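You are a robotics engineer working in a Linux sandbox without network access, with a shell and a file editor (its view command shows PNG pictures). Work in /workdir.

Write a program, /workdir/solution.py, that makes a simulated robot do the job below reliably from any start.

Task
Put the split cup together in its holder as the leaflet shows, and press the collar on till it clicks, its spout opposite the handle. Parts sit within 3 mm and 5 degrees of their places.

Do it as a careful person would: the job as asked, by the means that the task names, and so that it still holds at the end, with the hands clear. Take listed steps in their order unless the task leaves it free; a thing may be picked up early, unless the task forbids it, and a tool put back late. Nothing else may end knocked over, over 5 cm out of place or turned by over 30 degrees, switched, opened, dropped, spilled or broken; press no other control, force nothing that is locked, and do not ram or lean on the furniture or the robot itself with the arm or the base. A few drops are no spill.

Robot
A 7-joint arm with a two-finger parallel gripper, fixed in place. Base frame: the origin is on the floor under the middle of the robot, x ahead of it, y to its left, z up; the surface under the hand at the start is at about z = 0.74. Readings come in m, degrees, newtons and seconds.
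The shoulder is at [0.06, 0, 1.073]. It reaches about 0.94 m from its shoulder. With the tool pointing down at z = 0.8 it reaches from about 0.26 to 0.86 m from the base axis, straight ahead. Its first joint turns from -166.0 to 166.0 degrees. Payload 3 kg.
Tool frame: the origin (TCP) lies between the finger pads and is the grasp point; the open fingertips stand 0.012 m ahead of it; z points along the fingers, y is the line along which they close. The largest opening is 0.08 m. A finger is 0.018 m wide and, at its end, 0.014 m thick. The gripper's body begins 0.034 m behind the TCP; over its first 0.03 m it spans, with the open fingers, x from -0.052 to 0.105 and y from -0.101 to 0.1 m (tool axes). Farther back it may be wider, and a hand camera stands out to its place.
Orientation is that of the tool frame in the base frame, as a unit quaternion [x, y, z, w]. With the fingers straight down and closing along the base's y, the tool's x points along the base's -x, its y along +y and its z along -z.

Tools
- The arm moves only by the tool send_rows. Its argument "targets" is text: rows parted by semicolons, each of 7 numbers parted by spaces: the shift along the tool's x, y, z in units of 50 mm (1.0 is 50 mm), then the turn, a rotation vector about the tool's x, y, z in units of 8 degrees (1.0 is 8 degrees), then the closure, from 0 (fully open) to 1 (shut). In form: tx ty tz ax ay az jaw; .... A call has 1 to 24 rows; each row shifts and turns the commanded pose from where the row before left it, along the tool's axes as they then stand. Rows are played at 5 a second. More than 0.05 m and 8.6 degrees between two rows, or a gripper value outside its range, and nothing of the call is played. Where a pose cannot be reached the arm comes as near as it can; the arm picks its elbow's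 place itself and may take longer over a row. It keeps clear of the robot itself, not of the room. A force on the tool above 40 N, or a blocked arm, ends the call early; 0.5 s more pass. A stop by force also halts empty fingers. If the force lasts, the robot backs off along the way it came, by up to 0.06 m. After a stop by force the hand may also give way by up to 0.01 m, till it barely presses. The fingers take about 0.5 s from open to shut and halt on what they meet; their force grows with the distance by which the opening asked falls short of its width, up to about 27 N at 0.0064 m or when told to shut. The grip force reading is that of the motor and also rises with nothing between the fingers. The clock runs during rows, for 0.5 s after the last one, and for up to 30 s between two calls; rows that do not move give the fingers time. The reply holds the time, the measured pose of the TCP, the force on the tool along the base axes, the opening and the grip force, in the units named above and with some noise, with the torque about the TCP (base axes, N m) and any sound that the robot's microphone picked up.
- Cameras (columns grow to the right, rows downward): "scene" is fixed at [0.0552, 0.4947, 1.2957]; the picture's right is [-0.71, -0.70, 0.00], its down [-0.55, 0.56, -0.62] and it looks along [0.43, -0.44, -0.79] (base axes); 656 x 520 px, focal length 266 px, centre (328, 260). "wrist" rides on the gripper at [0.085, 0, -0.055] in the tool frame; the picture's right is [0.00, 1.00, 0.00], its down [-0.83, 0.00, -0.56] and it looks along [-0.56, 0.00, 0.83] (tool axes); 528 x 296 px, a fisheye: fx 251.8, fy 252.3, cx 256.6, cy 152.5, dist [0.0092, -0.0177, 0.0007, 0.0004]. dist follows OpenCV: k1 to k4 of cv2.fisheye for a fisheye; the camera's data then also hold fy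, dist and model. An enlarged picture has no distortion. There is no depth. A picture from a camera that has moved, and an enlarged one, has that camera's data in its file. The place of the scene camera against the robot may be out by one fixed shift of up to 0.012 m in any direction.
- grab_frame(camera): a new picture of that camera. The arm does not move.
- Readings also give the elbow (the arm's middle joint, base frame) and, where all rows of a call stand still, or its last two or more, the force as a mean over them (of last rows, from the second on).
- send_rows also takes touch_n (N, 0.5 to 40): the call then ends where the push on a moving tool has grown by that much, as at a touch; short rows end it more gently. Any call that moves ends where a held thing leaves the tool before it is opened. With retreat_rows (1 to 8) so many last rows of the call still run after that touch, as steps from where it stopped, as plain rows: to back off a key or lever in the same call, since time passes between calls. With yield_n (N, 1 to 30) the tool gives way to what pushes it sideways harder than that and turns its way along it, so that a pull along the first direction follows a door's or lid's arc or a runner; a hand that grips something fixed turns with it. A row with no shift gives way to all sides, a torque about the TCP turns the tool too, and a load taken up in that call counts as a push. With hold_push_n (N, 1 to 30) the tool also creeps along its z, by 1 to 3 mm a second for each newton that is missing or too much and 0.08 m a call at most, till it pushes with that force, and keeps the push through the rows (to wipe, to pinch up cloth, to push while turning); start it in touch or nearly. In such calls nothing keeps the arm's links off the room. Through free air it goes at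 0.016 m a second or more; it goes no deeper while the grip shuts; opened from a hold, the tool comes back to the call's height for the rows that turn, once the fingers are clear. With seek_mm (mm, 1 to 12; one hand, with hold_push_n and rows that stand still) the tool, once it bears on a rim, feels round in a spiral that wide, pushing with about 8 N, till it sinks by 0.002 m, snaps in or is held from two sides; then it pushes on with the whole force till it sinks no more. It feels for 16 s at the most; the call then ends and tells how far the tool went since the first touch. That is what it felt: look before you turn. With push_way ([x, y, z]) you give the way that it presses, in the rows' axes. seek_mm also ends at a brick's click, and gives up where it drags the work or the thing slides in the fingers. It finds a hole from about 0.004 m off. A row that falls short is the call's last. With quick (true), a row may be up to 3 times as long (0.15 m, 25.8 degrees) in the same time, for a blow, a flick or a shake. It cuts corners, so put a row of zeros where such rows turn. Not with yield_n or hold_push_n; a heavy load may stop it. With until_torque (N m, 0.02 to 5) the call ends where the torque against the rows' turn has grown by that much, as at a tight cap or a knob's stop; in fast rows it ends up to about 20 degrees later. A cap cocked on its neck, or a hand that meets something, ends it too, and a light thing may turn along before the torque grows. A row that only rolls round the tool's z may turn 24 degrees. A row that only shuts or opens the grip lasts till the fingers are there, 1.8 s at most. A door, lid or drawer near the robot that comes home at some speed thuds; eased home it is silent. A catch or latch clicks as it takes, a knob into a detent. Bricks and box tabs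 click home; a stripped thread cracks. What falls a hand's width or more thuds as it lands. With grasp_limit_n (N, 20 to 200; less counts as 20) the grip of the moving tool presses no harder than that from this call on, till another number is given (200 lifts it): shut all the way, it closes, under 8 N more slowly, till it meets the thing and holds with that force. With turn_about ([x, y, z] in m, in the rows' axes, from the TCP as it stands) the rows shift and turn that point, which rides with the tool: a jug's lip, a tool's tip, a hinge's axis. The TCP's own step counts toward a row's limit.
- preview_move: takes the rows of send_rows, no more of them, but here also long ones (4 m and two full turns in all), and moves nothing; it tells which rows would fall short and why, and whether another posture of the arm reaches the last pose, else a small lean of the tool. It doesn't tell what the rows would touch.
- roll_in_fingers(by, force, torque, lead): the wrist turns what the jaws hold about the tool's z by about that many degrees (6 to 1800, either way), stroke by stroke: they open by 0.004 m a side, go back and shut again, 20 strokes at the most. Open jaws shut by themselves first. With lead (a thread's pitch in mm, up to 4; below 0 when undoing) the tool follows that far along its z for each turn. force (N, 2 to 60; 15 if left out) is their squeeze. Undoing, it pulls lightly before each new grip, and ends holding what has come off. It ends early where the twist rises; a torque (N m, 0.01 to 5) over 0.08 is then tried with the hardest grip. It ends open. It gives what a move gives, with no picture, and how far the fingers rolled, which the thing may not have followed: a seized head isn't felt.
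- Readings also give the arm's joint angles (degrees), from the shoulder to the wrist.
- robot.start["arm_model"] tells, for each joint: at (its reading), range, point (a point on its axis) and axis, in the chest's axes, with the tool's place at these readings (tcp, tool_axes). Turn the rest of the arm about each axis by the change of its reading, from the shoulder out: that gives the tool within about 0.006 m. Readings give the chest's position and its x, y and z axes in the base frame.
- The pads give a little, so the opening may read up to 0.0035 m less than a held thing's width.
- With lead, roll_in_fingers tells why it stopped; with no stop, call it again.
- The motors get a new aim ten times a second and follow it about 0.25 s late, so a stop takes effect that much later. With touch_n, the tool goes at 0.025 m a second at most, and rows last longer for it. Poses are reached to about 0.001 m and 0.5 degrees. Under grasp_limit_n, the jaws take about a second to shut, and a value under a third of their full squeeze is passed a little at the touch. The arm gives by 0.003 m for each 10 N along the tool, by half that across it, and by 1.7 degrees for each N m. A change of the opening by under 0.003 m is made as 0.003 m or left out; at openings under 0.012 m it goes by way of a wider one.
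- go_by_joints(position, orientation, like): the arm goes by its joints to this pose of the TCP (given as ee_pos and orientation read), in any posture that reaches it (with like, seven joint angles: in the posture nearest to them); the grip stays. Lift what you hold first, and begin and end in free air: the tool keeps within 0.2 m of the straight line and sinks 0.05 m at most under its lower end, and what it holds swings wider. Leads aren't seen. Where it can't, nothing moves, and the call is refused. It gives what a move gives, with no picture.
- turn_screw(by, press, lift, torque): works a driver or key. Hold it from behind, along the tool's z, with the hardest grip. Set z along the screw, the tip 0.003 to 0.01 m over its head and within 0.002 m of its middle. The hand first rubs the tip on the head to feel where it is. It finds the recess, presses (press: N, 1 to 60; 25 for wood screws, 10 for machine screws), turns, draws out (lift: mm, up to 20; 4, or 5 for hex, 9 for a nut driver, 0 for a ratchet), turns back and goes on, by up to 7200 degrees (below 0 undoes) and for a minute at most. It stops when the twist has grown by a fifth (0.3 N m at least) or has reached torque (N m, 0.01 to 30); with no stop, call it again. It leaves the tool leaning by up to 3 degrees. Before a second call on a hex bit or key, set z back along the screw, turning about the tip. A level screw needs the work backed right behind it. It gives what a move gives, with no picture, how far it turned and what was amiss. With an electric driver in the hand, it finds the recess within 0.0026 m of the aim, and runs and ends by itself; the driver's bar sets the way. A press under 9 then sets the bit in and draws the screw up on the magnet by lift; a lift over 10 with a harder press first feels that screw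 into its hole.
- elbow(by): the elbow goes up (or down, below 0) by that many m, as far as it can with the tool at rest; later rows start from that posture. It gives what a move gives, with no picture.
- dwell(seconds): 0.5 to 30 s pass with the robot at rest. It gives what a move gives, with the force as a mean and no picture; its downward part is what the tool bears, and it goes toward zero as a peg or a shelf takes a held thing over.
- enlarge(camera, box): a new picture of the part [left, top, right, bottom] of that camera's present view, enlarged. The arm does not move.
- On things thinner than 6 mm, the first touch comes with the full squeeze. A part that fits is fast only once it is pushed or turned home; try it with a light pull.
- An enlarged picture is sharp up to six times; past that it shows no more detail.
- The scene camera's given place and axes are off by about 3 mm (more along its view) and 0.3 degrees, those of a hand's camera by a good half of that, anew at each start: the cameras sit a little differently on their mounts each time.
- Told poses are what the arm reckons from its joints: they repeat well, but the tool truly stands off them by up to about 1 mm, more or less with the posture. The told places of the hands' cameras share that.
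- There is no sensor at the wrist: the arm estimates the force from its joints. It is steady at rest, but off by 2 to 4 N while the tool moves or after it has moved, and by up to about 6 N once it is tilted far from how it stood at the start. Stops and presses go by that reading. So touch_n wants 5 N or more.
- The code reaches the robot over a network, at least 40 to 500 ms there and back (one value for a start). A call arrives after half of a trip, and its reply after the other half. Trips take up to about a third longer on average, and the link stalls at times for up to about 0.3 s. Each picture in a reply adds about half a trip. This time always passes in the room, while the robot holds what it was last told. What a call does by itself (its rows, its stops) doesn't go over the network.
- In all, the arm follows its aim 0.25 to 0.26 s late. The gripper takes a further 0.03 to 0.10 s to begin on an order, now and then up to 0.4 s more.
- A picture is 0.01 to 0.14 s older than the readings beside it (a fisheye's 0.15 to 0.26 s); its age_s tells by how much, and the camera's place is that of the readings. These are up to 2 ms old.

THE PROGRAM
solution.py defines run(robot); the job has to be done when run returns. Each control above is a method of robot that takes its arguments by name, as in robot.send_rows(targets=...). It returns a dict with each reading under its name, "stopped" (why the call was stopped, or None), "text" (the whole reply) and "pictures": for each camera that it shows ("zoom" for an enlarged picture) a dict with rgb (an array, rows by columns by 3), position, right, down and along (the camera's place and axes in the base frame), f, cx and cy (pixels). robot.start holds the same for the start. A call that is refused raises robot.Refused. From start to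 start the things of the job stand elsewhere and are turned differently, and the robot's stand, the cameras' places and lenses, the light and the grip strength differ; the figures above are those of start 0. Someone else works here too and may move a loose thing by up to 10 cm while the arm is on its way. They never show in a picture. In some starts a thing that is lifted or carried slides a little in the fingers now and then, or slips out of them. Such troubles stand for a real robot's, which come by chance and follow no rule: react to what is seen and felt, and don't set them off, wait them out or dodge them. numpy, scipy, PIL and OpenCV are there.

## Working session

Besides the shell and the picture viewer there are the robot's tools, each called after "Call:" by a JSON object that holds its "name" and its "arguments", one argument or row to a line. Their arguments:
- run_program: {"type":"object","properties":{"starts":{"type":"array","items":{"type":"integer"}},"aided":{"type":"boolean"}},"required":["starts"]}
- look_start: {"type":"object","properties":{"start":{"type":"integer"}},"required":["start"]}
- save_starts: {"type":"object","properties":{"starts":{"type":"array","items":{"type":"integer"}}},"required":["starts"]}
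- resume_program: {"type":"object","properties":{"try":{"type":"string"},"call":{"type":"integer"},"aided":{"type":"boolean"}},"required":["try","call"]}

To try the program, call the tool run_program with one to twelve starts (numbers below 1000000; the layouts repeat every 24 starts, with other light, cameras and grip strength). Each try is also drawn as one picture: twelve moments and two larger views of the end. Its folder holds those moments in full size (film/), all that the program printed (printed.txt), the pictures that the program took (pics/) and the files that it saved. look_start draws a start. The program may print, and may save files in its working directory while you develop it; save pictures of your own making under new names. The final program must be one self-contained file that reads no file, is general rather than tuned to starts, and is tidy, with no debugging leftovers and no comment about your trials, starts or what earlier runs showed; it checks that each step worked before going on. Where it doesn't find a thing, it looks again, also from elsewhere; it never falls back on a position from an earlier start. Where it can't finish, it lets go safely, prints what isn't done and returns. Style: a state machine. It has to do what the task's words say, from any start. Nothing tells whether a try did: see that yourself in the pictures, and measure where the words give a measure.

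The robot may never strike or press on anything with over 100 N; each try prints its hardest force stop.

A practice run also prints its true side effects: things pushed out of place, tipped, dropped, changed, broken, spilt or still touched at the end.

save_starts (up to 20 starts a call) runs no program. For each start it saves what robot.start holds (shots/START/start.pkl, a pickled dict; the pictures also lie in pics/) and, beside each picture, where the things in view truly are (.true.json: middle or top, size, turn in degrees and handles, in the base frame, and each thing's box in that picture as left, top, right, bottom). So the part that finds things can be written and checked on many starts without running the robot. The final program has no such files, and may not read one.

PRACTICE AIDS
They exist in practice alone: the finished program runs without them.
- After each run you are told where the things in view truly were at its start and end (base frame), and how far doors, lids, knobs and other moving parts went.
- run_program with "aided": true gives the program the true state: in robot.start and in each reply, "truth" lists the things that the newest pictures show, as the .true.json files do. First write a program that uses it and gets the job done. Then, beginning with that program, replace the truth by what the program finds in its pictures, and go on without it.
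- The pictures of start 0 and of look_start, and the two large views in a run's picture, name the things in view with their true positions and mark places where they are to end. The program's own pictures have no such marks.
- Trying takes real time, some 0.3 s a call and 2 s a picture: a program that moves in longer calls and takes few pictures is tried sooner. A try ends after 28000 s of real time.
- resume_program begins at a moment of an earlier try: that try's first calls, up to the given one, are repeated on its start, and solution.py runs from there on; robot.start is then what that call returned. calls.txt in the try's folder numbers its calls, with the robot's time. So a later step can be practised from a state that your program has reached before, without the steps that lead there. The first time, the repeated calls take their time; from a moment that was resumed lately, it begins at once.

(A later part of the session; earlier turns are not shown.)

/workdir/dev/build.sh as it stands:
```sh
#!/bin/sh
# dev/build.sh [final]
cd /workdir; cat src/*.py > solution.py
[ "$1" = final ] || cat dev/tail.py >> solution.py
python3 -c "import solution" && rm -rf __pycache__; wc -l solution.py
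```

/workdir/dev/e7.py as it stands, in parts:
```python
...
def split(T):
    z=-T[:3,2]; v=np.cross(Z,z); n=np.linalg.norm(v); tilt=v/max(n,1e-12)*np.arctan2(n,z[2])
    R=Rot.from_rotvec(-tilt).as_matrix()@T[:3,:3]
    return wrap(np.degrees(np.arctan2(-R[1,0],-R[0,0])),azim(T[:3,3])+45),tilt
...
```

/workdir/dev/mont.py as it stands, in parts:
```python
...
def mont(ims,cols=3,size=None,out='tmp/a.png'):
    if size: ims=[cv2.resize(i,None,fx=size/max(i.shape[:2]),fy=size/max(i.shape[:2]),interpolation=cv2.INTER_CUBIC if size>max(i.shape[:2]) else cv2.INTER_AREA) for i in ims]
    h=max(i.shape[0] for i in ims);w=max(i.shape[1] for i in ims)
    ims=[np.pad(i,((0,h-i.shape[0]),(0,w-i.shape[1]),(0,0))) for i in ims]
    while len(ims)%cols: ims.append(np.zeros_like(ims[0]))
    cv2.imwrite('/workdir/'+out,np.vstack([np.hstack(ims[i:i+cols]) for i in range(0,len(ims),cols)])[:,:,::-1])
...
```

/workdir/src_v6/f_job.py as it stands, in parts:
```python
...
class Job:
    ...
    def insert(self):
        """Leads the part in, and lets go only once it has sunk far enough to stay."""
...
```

View /workdir/runs/064_start188/film.png

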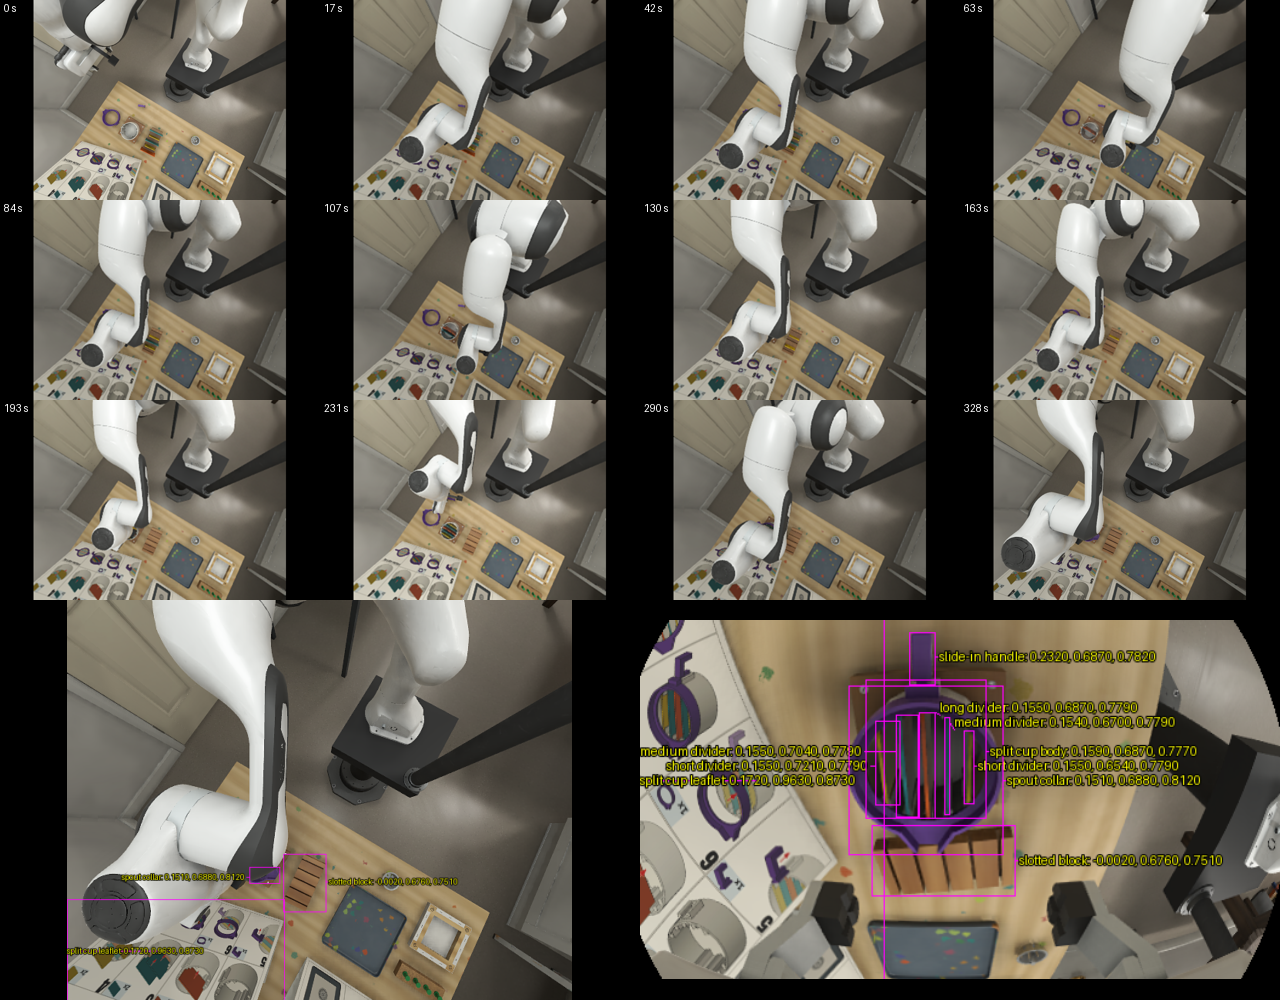

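```bash
cd /workdir
sed -n 20,26p runs/064_start188/calls.txt; grep -il "thud\|left the tool" runs/064_*/calls.txt runs/064_*/printed.txt
```

```text
20 29.4 s send_rows
21 32.7 s send_rows
22 33.9 s send_rows
23 33.9 s enlarge
24 35.6 s send_rows
25 36.9 s send_rows
26 37.0 s enlarge
```

Call:
{"name": "run_program", "arguments": {
  "starts": [193,194,195,196,197,198,199,344,345,346,347,348]
}}

```text
start 193: the program ran to its end; ended at 461 s after 296 calls; force stops 0; side effects: none; picture: runs/065_start193/film.png
truly, at the start (base frame, m): short divider middle [0.018, 0.774, 0.775], turned -9.0 degrees; medium divider middle [0.003, 0.679, 0.775], turned -9.0 degrees; long divider middle [0.023, 0.805, 0.775], turned -9.0 degrees; medium divider middle [0.013, 0.742, 0.775], turned -9.0 degrees; short divider middle [0.008, 0.711, 0.775], turned -9.0 degrees; slide-in handle middle [0.328, 0.603, 0.756], turned 172.0 degrees; spout collar middle [0.383, 0.771, 0.752], turned -176.0 degrees; split cup body middle [0.209, 0.787, 0.777], turned 0.0 degrees; slotted block middle [0.013, 0.742, 0.751], turned -9.0 degrees
truly, at the end (base frame, m): short divider middle [0.205, 0.754, 0.779], turned 0.0 degrees; medium divider middle [0.206, 0.804, 0.779], turned 0.0 degrees; long divider middle [0.205, 0.787, 0.779], turned 0.0 degrees; medium divider middle [0.205, 0.77, 0.779], turned 0.0 degrees; short divider middle [0.205, 0.822, 0.779], turned 0.0 degrees; slide-in handle middle [0.282, 0.787, 0.782], turned 0.0 degrees; spout collar middle [0.201, 0.788, 0.812], turned -1.0 degrees; split cup body middle [0.209, 0.788, 0.777], turned 0.0 degrees; split cup leaflet middle [0.215, 1.03, 0.873], turned 15.0 degrees; slotted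 block middle [0.013, 0.742, 0.751], turned -9.0 degrees
Done: the dividers and the handle are in their seats, and the collar has clicked.

start 194: the program ran to its end; ended at 311 s after 194 calls; force stops 0; side effects: none; picture: runs/065_start194/film.png
truly, at the start (base frame, m): short divider middle [0.521, 0.583, 0.775], turned -17.0 degrees; medium divider middle [0.492, 0.491, 0.775], turned -17.0 degrees; long divider middle [0.53, 0.613, 0.775], turned -17.0 degrees; medium divider middle [0.511, 0.552, 0.775], turned -17.0 degrees; short divider middle [0.502, 0.522, 0.775], turned -17.0 degrees; slide-in handle middle [0.617, 0.28, 0.756], turned 173.0 degrees; spout collar middle [0.788, 0.325, 0.752], turned -160.0 degrees; split cup body middle [0.669, 0.444, 0.777], turned -45.0 degrees; slotted block middle [0.511, 0.552, 0.751], turned -17.0 degrees
truly, at the end (base frame, m): short divider middle [0.642, 0.423, 0.779], turned 136.0 degrees; medium divider middle [0.678, 0.46, 0.779], turned 136.0 degrees; long divider middle [0.666, 0.448, 0.779], turned 136.0 degrees; medium divider middle [0.655, 0.435, 0.779], turned 136.0 degrees; short divider middle [0.69, 0.472, 0.779], turned 136.0 degrees; slide-in handle middle [0.721, 0.394, 0.782], turned -44.0 degrees; spout collar middle [0.663, 0.45, 0.812], turned -45.0 degrees; split cup body middle [0.669, 0.444, 0.777], turned -44.0 degrees; slotted block middle [0.511, 0.553, 0.751], turned -17.0 degrees; split cup leaflet middle [0.852, 0.645, 0.873], turned -62.0 degrees
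Done: the dividers and the handle are in their seats, and the collar has clicked.

start 195: the program ran to its end; ended at 300 s after 192 calls; force stops 0; side effects: none; picture: runs/065_start195/film.png
truly, at the start (base frame, m): short divider middle [0.44, 0.585, 0.775], turned -22.0 degrees; medium divider middle [0.403, 0.497, 0.775], turned -22.0 degrees; long divider middle [0.452, 0.615, 0.775], turned -22.0 degrees; medium divider middle [0.428, 0.556, 0.775], turned -22.0 degrees; short divider middle [0.415, 0.526, 0.775], turned -22.0 degrees; slide-in handle middle [0.516, 0.192, 0.756], turned -122.0 degrees; spout collar middle [0.707, 0.307, 0.752], turned -117.0 degrees; pouring strainer middle [0.164, 0.581, 0.757], turned -45.0 degrees; slotted block middle [0.428, 0.556, 0.751], turned -22.0 degrees
truly, at the end (base frame, m): short divider middle [0.584, 0.436, 0.779], turned 136.0 degrees; medium divider middle [0.572, 0.424, 0.779], turned 136.0 degrees; long divider middle [0.56, 0.412, 0.779], turned 136.0 degrees; medium divider middle [0.549, 0.399, 0.779], turned 136.0 degrees; short divider middle [0.537, 0.388, 0.779], turned 136.0 degrees; slide-in handle middle [0.616, 0.359, 0.782], turned -44.0 degrees; spout collar middle [0.557, 0.415, 0.812], turned -44.0 degrees; split cup body middle [0.563, 0.409, 0.777], turned -44.0 degrees; split cup leaflet middle [0.713, 0.599, 0.873], turned -41.0 degrees; slotted block middle [0.428, 0.556, 0.751], turned -22.0 degrees
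Done: the dividers and the handle are in their seats, and the collar has clicked.

start 196: the program ran to its end; ended at 313 s after 197 calls; force stops 0; side effects: none; picture: runs/065_start196/film.png
truly, at the start (base frame, m): short divider middle [0.024, 0.758, 0.775], turned 1.0 degrees; medium divider middle [0.026, 0.662, 0.775], turned 1.0 degrees; long divider middle [0.024, 0.79, 0.775], turned 1.0 degrees; medium divider middle [0.025, 0.726, 0.775], turned 1.0 degrees; short divider middle [0.025, 0.694, 0.775], turned 1.0 degrees; slide-in handle middle [0.106, 0.517, 0.756], turned -70.0 degrees; spout collar middle [0.226, 0.536, 0.752], turned -2.0 degrees; pouring strainer middle [-0.195, 0.527, 0.757], turned 0.0 degrees
truly, at the end (base frame, m): short divider middle [0.205, 0.721, 0.779], turned 180.0 degrees; medium divider middle [0.205, 0.705, 0.779], turned 180.0 degrees; long divider middle [0.205, 0.687, 0.779], turned 180.0 degrees; medium divider middle [0.204, 0.67, 0.779], turned 180.0 degrees; short divider middle [0.204, 0.653, 0.779], turned 180.0 degrees; slide-in handle middle [0.281, 0.687, 0.782], turned 0.0 degrees; spout collar middle [0.201, 0.687, 0.812], turned -1.0 degrees; split cup body middle [0.209, 0.687, 0.777], turned 0.0 degrees; slotted block middle [0.025, 0.727, 0.751], turned 1.0 degrees; split cup leaflet middle [0.189, 0.962, 0.873], turned 8.0 degrees
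Done: the dividers and the handle are in their seats, and the collar has clicked.

start 197: the program ran to its end; ended at 347 s after 198 calls; force stops 0; side effects: none; picture: runs/065_start197/film.png
truly, at the start (base frame, m): short divider middle [0.003, 0.524, 0.775], turned 0.0 degrees; medium divider middle [0.003, 0.428, 0.775], turned 0.0 degrees; long divider middle [0.004, 0.556, 0.775], turned 0.0 degrees; medium divider middle [0.003, 0.492, 0.775], turned 0.0 degrees; short divider middle [0.003, 0.46, 0.775], turned 0.0 degrees; slide-in handle middle [0.198, 0.479, 0.756], turned 177.0 degrees; spout collar middle [0.36, 0.595, 0.752], turned 44.0 degrees; split cup body middle [0.159, 0.587, 0.777], turned 0.0 degrees
truly, at the end (base frame, m): short divider middle [0.156, 0.621, 0.779], turned 179.0 degrees; medium divider middle [0.155, 0.605, 0.779], turned 0.0 degrees; long divider middle [0.155, 0.587, 0.779], turned 0.0 degrees; medium divider middle [0.155, 0.571, 0.779], turned 0.0 degrees; short divider middle [0.155, 0.554, 0.779], turned 0.0 degrees; slide-in handle middle [0.232, 0.587, 0.782], turned 0.0 degrees; spout collar middle [0.151, 0.588, 0.812], turned -1.0 degrees; split cup body middle [0.159, 0.588, 0.777], turned 0.0 degrees; slotted block middle [0.003, 0.492, 0.751], turned 0.0 degrees; split cup leaflet middle [0.158, 0.872, 0.873], turned -9.0 degrees
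Done: the dividers and the handle are in their seats, and the collar has clicked.

start 198: the program ran to its end; ended at 302 s after 197 calls; force stops 0; side effects: none; picture: runs/065_start198/film.png
truly, at the start (base frame, m): short divider middle [0.499, 0.544, 0.775], turned -38.0 degrees; medium divider middle [0.44, 0.469, 0.775], turned -38.0 degrees; long divider middle [0.519, 0.569, 0.775], turned -38.0 degrees; medium divider middle [0.479, 0.519, 0.775], turned -38.0 degrees; short divider middle [0.459, 0.494, 0.775], turned -38.0 degrees; slide-in handle middle [0.738, 0.199, 0.756], turned -117.0 degrees; spout collar middle [0.801, 0.318, 0.752], turned -158.0 degrees; slotted block middle [0.479, 0.519, 0.751], turned -38.0 degrees; split cup body middle [0.669, 0.444, 0.777], turned -45.0 degrees
truly, at the end (base frame, m): short divider middle [0.642, 0.423, 0.779], turned 135.0 degrees; medium divider middle [0.678, 0.459, 0.779], turned 135.0 degrees; long divider middle [0.666, 0.447, 0.779], turned 135.0 degrees; medium divider middle [0.654, 0.435, 0.779], turned 135.0 degrees; short divider middle [0.69, 0.472, 0.779], turned 135.0 degrees; slide-in handle middle [0.72, 0.393, 0.782], turned -45.0 degrees; spout collar middle [0.663, 0.45, 0.812], turned -46.0 degrees; split cup body middle [0.669, 0.444, 0.777], turned -45.0 degrees; slotted block middle [0.479, 0.519, 0.751], turned -39.0 degrees; split cup leaflet middle [0.867, 0.635, 0.873], turned -45.0 degrees
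Done: the dividers and the handle are in their seats, and the collar has clicked.

start 199: the program ran to its end; ended at 278 s after 197 calls; force stops 0; side effects: none; picture: runs/065_start199/film.png
truly, at the start (base frame, m): short divider middle [0.466, 0.462, 0.775], turned -80.0 degrees; medium divider middle [0.372, 0.445, 0.775], turned -80.0 degrees; long divider middle [0.498, 0.468, 0.775], turned -80.0 degrees; medium divider middle [0.435, 0.457, 0.775], turned -80.0 degrees; short divider middle [0.403, 0.451, 0.775], turned -80.0 degrees; slide-in handle middle [0.42, 0.151, 0.756], turned -106.0 degrees; spout collar middle [0.587, 0.122, 0.752], turned 61.0 degrees; slotted block middle [0.435, 0.457, 0.751], turned -80.0 degrees; split cup body middle [0.528, 0.302, 0.777], turned -45.0 degrees; pouring strainer middle [0.129, 0.475, 0.757], turned -45.0 degrees; drip tray middle [0.253, 0.599, 0.747], turned -45.0 degrees; split cup leaflet middle [0.713, 0.511, 0.873], turned -54.0 degrees
truly, at the end (base frame, m): short divider middle [0.501, 0.282, 0.779], turned -45.0 degrees; medium divider middle [0.537, 0.317, 0.779], turned -46.0 degrees; long divider middle [0.525, 0.306, 0.779], turned -45.0 degrees; medium divider middle [0.513, 0.293, 0.779], turned -45.0 degrees; short divider middle [0.549, 0.33, 0.779], turned -45.0 degrees; slide-in handle middle [0.579, 0.251, 0.782], turned -45.0 degrees; spout collar middle [0.522, 0.309, 0.812], turned -45.0 degrees; split cup body middle [0.528, 0.303, 0.777], turned -45.0 degrees; slotted block middle [0.435, 0.457, 0.751], turned -80.0 degrees; split cup leaflet middle [0.713, 0.511, 0.873], turned -54.0 degrees
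Done: the dividers and the handle are in their seats, and the collar has clicked.

start 344: the program ran to its end; ended at 432 s after 250 calls; force stops 1, the hardest at 40 N; side effects: none; picture: runs/065_start344/film.png
truly, at the start (base frame, m): short divider middle [-0.009, 0.803, 0.775], turned -4.0 degrees; medium divider middle [-0.017, 0.707, 0.775], turned -4.0 degrees; long divider middle [-0.007, 0.835, 0.775], turned -4.0 degrees; medium divider middle [-0.012, 0.771, 0.775], turned -4.0 degrees; short divider middle [-0.014, 0.739, 0.775], turned -4.0 degrees; slide-in handle middle [0.35, 0.597, 0.756], turned -129.0 degrees; spout collar middle [0.34, 0.723, 0.752], turned -3.0 degrees; split cup body middle [0.159, 0.737, 0.777], turned 0.0 degrees; slotted block middle [-0.012, 0.771, 0.751], turned -4.0 degrees; pouring strainer middle [-0.245, 0.577, 0.757], turned 0.0 degrees
truly, at the end (base frame, m): short divider middle [0.156, 0.772, 0.779], turned -1.0 degrees; medium divider middle [0.156, 0.755, 0.779], turned 0.0 degrees; long divider middle [0.155, 0.738, 0.779], turned 0.0 degrees; medium divider middle [0.155, 0.72, 0.779], turned 0.0 degrees; short divider middle [0.155, 0.703, 0.779], turned 0.0 degrees; slide-in handle middle [0.232, 0.737, 0.782], turned 0.0 degrees; spout collar middle [0.151, 0.738, 0.812], turned -1.0 degrees; split cup body middle [0.159, 0.738, 0.777], turned 0.0 degrees; slotted block middle [-0.01, 0.78, 0.751], turned -5.0 degrees; split cup leaflet middle [0.13, 1.007, 0.873], turned 1.0 degrees
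Done: the dividers and the handle are in their seats, and the collar has clicked.

start 345: the program ran to its end; ended at 292 s after 192 calls; force stops 0; side effects: none; picture: runs/065_start345/film.png
truly, at the start (base frame, m): short divider middle [0.549, 0.559, 0.775], turned -80.0 degrees; medium divider middle [0.454, 0.542, 0.775], turned -80.0 degrees; long divider middle [0.58, 0.564, 0.775], turned -80.0 degrees; medium divider middle [0.517, 0.553, 0.775], turned -80.0 degrees; short divider middle [0.486, 0.548, 0.775], turned -80.0 degrees; slide-in handle middle [0.495, 0.366, 0.756], turned 91.0 degrees; spout collar middle [0.663, 0.202, 0.752], turned -26.0 degrees
truly, at the end (base frame, m): short divider middle [0.608, 0.388, 0.779], turned -46.0 degrees; medium divider middle [0.643, 0.424, 0.779], turned -45.0 degrees; long divider middle [0.632, 0.412, 0.779], turned -46.0 degrees; medium divider middle [0.62, 0.4, 0.779], turned -46.0 degrees; short divider middle [0.656, 0.436, 0.779], turned -45.0 degrees; slide-in handle middle [0.685, 0.357, 0.782], turned -45.0 degrees; spout collar middle [0.628, 0.415, 0.812], turned -46.0 degrees; split cup body middle [0.634, 0.409, 0.777], turned -45.0 degrees; slotted block middle [0.517, 0.553, 0.751], turned -80.0 degrees; split cup leaflet middle [0.83, 0.575, 0.873], turned -35.0 degrees
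Done: the dividers and the handle are in their seats, and the collar has clicked.

start 346: the program ran to its end; ended at 1033 s after 504 calls; force stops 3, the hardest at 40 N; side effects: none; picture: runs/065_start346/film.png
truly, at the start (base frame, m): short divider middle [0.092, 0.677, 0.775], turned 3.0 degrees; medium divider middle [0.096, 0.581, 0.775], turned 3.0 degrees; long divider middle [0.09, 0.708, 0.775], turned 3.0 degrees; medium divider middle [0.093, 0.645, 0.775], turned 3.0 degrees; short divider middle [0.095, 0.613, 0.775], turned 3.0 degrees; slide-in handle middle [0.405, 0.606, 0.756], turned -99.0 degrees; spout collar middle [0.437, 0.707, 0.752], turned 180.0 degrees
truly, at the end (base frame, m): short divider middle [0.255, 0.703, 0.779], turned -180.0 degrees; medium divider middle [0.255, 0.753, 0.779], turned -180.0 degrees; long divider middle [0.255, 0.736, 0.779], turned -180.0 degrees; medium divider middle [0.255, 0.719, 0.779], turned -180.0 degrees; short divider middle [0.255, 0.77, 0.779], turned -180.0 degrees; slide-in handle middle [0.35, 0.586, 0.756], turned -126.0 degrees; spout collar middle [0.437, 0.707, 0.752], turned 180.0 degrees; split cup body middle [0.259, 0.736, 0.777], turned 0.0 degrees; split cup leaflet middle [0.226, 0.955, 0.873], turned 12.0 degrees; slotted block middle [0.093, 0.645, 0.751], turned 3.0 degrees
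Not done: handle, collar

start 347: the program ran to its end; ended at 333 s after 195 calls; force stops 0; side effects: none; picture: runs/065_start347/film.png
truly, at the start (base frame, m): short divider middle [0.345, 0.526, 0.775], turned -10.0 degrees; medium divider middle [0.329, 0.431, 0.775], turned -10.0 degrees; long divider middle [0.351, 0.557, 0.775], turned -10.0 degrees; medium divider middle [0.34, 0.494, 0.775], turned -10.0 degrees; short divider middle [0.335, 0.463, 0.775], turned -10.0 degrees; slide-in handle middle [0.571, 0.271, 0.756], turned -83.0 degrees; spout collar middle [0.688, 0.353, 0.752], turned 135.0 degrees; slotted block middle [0.34, 0.494, 0.751], turned -10.0 degrees; pouring strainer middle [0.129, 0.617, 0.757], turned -45.0 degrees; split cup body middle [0.528, 0.444, 0.777], turned -45.0 degrees; drip tray middle [0.253, 0.74, 0.747], turned -45.0 degrees
truly, at the end (base frame, m): short divider middle [0.502, 0.423, 0.779], turned 136.0 degrees; medium divider middle [0.537, 0.459, 0.779], turned 136.0 degrees; long divider middle [0.525, 0.447, 0.779], turned 136.0 degrees; medium divider middle [0.513, 0.435, 0.779], turned 136.0 degrees; short divider middle [0.549, 0.472, 0.779], turned 136.0 degrees; slide-in handle middle [0.581, 0.394, 0.782], turned -44.0 degrees; spout collar middle [0.522, 0.45, 0.812], turned -44.0 degrees; split cup body middle [0.528, 0.444, 0.777], turned -44.0 degrees; slotted block middle [0.34, 0.495, 0.751], turned -9.0 degrees; split cup leaflet middle [0.75, 0.63, 0.873], turned -55.0 degrees
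Done: the dividers and the handle are in their seats, and the collar has clicked.

start 348: the program ran to its end; ended at 306 s after 203 calls; force stops 0; side effects: none; picture: runs/065_start348/film.png
truly, at the start (base frame, m): short divider middle [0.118, 0.65, 0.775], turned 2.0 degrees; medium divider middle [0.121, 0.554, 0.775], turned 2.0 degrees; long divider middle [0.117, 0.682, 0.775], turned 2.0 degrees; medium divider middle [0.119, 0.618, 0.775], turned 2.0 degrees; short divider middle [0.12, 0.586, 0.775], turned 2.0 degrees; slide-in handle middle [0.285, 0.488, 0.756], turned 20.0 degrees; spout collar middle [0.442, 0.605, 0.752], turned -4.0 degrees; slotted block middle [0.119, 0.618, 0.751], turned 2.0 degrees; split cup body middle [0.259, 0.637, 0.777], turned 0.0 degrees; pouring strainer middle [-0.145, 0.477, 0.757], turned 0.0 degrees; drip tray middle [-0.145, 0.652, 0.747], turned 0.0 degrees; split cup leaflet middle [0.224, 0.909, 0.873], turned 13.0 degrees
truly, at the end (base frame, m): short divider middle [0.256, 0.604, 0.779], turned -180.0 degrees; medium divider middle [0.255, 0.655, 0.779], turned -180.0 degrees; long divider middle [0.256, 0.638, 0.779], turned 180.0 degrees; medium divider middle [0.256, 0.621, 0.779], turned -180.0 degrees; short divider middle [0.256, 0.672, 0.779], turned 180.0 degrees; slide-in handle middle [0.332, 0.638, 0.782], turned 0.0 degrees; spout collar middle [0.251, 0.638, 0.812], turned 0.0 degrees; split cup body middle [0.259, 0.638, 0.777], turned 0.0 degrees; slotted block middle [0.119, 0.618, 0.751], turned 2.0 degrees; split cup leaflet middle [0.224, 0.909, 0.873], turned 13.0 degrees
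Done: the dividers and the handle are in their seats, and the collar has clicked.
```

```bash
cd /workdir
dev/build.sh
```

```text
1697 solution.py
```

Call:
{"name": "run_program", "arguments": {
  "starts": [346,344]
}}

```text
start 346: the program ran to its end; ended at 694 s after 404 calls; force stops 0; side effects: none; picture: runs/066_start346/film.png
truly, at the start (base frame, m): short divider middle [0.092, 0.677, 0.775], turned 3.0 degrees; medium divider middle [0.096, 0.581, 0.775], turned 3.0 degrees; long divider middle [0.09, 0.708, 0.775], turned 3.0 degrees; medium divider middle [0.093, 0.645, 0.775], turned 3.0 degrees; short divider middle [0.095, 0.613, 0.775], turned 3.0 degrees; slide-in handle middle [0.405, 0.606, 0.756], turned -99.0 degrees; spout collar middle [0.437, 0.707, 0.752], turned 180.0 degrees
truly, at the end (base frame, m): short divider middle [0.252, 0.703, 0.779], turned 175.0 degrees; medium divider middle [0.253, 0.72, 0.779], turned 175.0 degrees; long divider middle [0.256, 0.737, 0.779], turned -5.0 degrees; medium divider middle [0.257, 0.754, 0.779], turned 175.0 degrees; short divider middle [0.259, 0.771, 0.779], turned 175.0 degrees; slide-in handle middle [0.332, 0.731, 0.782], turned -5.0 degrees; spout collar middle [0.251, 0.738, 0.812], turned -3.0 degrees; split cup body middle [0.259, 0.737, 0.777], turned -5.0 degrees; split cup leaflet middle [0.226, 0.955, 0.873], turned 12.0 degrees; slotted block middle [0.093, 0.645, 0.751], turned 3.0 degrees
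Done: the dividers and the handle are in their seats, and the collar has clicked. END t694 calls 404

start 344: the program ran to its end; ended at 305 s after 196 calls; force stops 0; side effects: none; picture: runs/066_start344/film.png
truly, at the start (base frame, m): short divider middle [-0.009, 0.803, 0.775], turned -4.0 degrees; medium divider middle [-0.017, 0.707, 0.775], turned -4.0 degrees; long divider middle [-0.007, 0.835, 0.775], turned -4.0 degrees; medium divider middle [-0.012, 0.771, 0.775], turned -4.0 degrees; short divider middle [-0.014, 0.739, 0.775], turned -4.0 degrees; slide-in handle middle [0.35, 0.597, 0.756], turned -129.0 degrees; spout collar middle [0.34, 0.723, 0.752], turned -3.0 degrees; split cup body middle [0.159, 0.737, 0.777], turned 0.0 degrees; slotted block middle [-0.012, 0.771, 0.751], turned -4.0 degrees; pouring strainer middle [-0.245, 0.577, 0.757], turned 0.0 degrees
truly, at the end (base frame, m): short divider middle [0.155, 0.772, 0.779], turned 0.0 degrees; medium divider middle [0.155, 0.755, 0.779], turned 0.0 degrees; long divider middle [0.155, 0.738, 0.779], turned 0.0 degrees; medium divider middle [0.156, 0.721, 0.779], turned 0.0 degrees; short divider middle [0.155, 0.703, 0.779], turned 0.0 degrees; slide-in handle middle [0.232, 0.738, 0.782], turned 0.0 degrees; spout collar middle [0.151, 0.737, 0.812], turned 0.0 degrees; split cup body middle [0.159, 0.737, 0.777], turned 0.0 degrees; slotted block middle [-0.012, 0.777, 0.751], turned -5.0 degrees; split cup leaflet middle [0.13, 1.007, 0.873], turned 1.0 degrees
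Done: the dividers and the handle are in their seats, and the collar has clicked. END t304 calls 196
```

```bash
cd /workdir; cp tmp/final_064.py solution.py; python3 dev/sum.py 066 | cut -c1-260; awk '$1>125{printf "%s%s", ($4=="grab_frame"?" "$1"G":$4=="enlarge"?"z":$4=="preview_move"?"p":$4=="send_rows"?".":"J"), ""}' runs/065_start346/calls.txt; echo; cat dev/mont.py | head -20
```

```text
344 OK t304  | lon/lift#24 slid -2.6 | sho/pinch#99 sup 0.53
346 OK t694  lon:sG.faglAR.f?fafaaf?ZVSCUlAR.f?ZVSCbf?Zf?ZD?ZVSCUlAI. han:fagbfaglAI. | lon/align#26 STOP stopped in row 24: the held thing left the tool; the commanded po | lon/salvage#87 touch [-0.8, -0.7, -7.8] [1.4, -0.6, -0.4] | lon/align#115 STOP stopped
.zz........z. 139G.z...z..z...z. 154G.z.z.zp.............. 176G.z.z.zp............... 199G.z.z.zp............... 222G.z.z.zp............... 245G.z.z.zp.............. 267G.z.z.zp................ 291G.z.z.zp.............. 313G.z.z.zp............... 336G.z.z.zp............. 357G.z.z.zp........ 373G.z.z.zp............... 396G.z.z.zp............... 419G.z.z.zp.............z. 442G.z.z.zp.........z. 461G.z.z.zp.............z. 484G.z.z.zp...........z.
import sys,pickle,cv2,numpy as np
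def mont(ims,cols=3,size=None,out='tmp/a.png'):
    if size: ims=[cv2.resize(i,None,fx=size/max(i.shape[:2]),fy=size/max(i.shape[:2]),interpolation=cv2.INTER_CUBIC if size>max(i.shape[:2]) else cv2.INTER_AREA) for i in ims]
    h=max(i.shape[0] for i in ims);w=max(i.shape[1] for i in ims)
    ims=[np.pad(i,((0,h-i.shape[0]),(0,w-i.shape[1]),(0,0))) for i in ims]
    while len(ims)%cols: ims.append(np.zeros_like(ims[0]))
    cv2.imwrite('/workdir/'+out,np.vstack([np.hstack(ims[i:i+cols]) for i in range(0,len(ims),cols)])[:,:,::-1])
if __name__=='__main__':
    L=pickle.load(open(sys.argv[1]+'/log.pkl','rb'))
    idx=eval(sys.argv[2]); ims=[]
    for i in idx:
        im=L[i]['rgb'].copy(); cv2.putText(im,f"{i} {L[i].get('tag','')}",(4,18),0,0.6,(255,0,0),2); ims.append(im)
    mont(ims,int(sys.argv[3]),int(sys.argv[4]) if len(sys.argv)>4 else None)
```

```bash
cd /workdir; python3 - <<'EOF'
import sys,glob,cv2; sys.path.insert(0,'dev')
from mont import mont
ims=[]
for n in (143,158,160,180,203,226,249,295,361,400,423,465):
    f=glob.glob('runs/065_start346/pics/%03d_*.png'%n)[0]; im=cv2.imread(f)[:,:,::-1].copy(); cv2.putText(im,str(n),(4,40),0,1.4,(255,0,0),3); ims.append(im)
mont(ims,6,250)
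EOF
```

```text
Traceback (most recent call last):
  File "<stdin>", line 5, in <module>
IndexError: list index out of range
```

View /workdir/tmp/a.png

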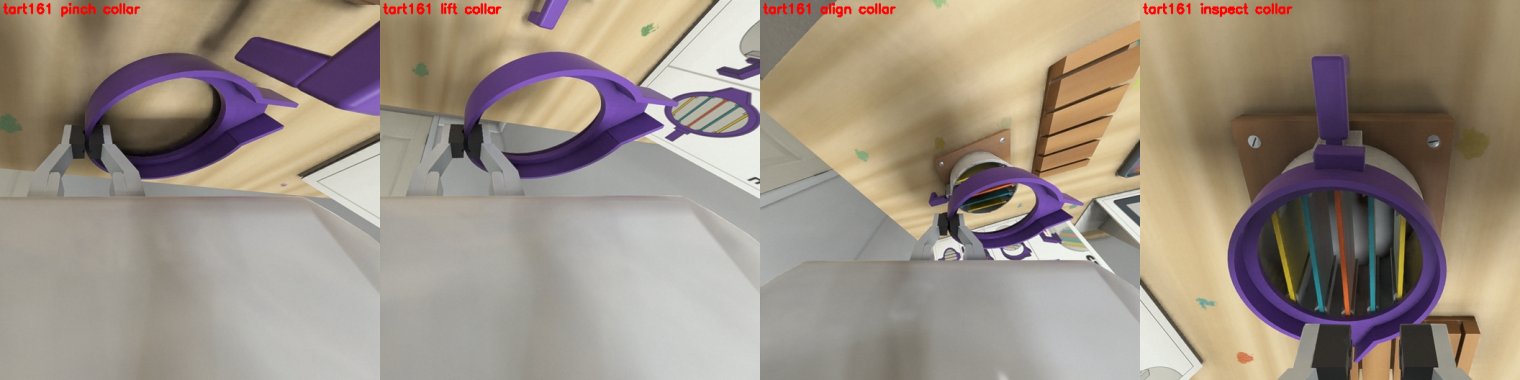

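```bash
cd /workdir; python3 - <<'EOF'
import sys,glob,cv2; sys.path.insert(0,'dev')
from mont import mont
F=sorted(glob.glob('runs/065_start346/pics/*.png'),key=lambda f:int(f.split('/')[-1].split('_')[0]))
N=[int(f.split('/')[-1].split('_')[0]) for f in F]
G=[i for i,f in enumerate(F) if 'wrist' in f and N[i]>150]
ims=[]
for i in [G[0]-2]+[g+2 for g in G[:11]]:
    im=cv2.imread(F[i])[:,:,::-1].copy(); cv2.putText(im,str(N[i]),(4,40),0,1.4,(255,0,0),3); ims.append(im)
print([N[g] for g in G]); mont(ims,6,250)
EOF
```

```text
[168, 185, 210, 236, 261, 287, 310, 336, 360, 384, 407, 424, 448, 472, 496, 516, 540]
```

View /workdir/tmp/a.png

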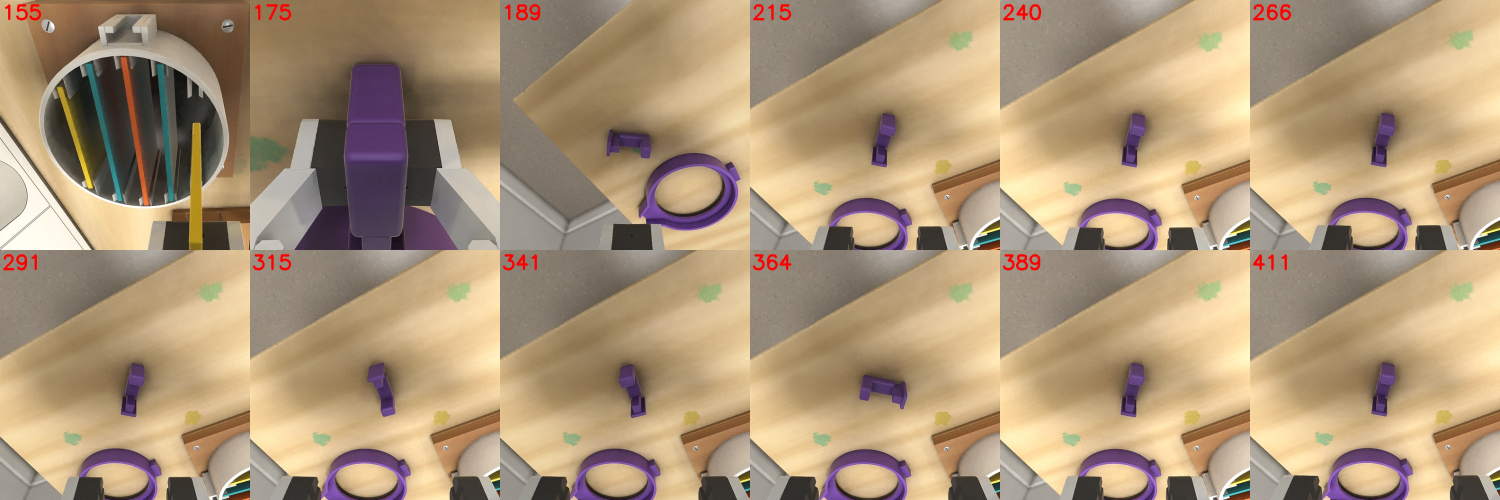

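```bash
cd /workdir && md5sum solution.py tmp/final_064.py && wc -l src/*.py
```

```text
c9705d81b11a90d3e3d4300ebd89e835  solution.py
c9705d81b11a90d3e3d4300ebd89e835  tmp/final_064.py
  146 src/a_geometry.py
  199 src/b_view.py
  165 src/c_find.py
  176 src/d_arm.py
  288 src/e_parts.py
  662 src/f_job.py
 1636 total
```

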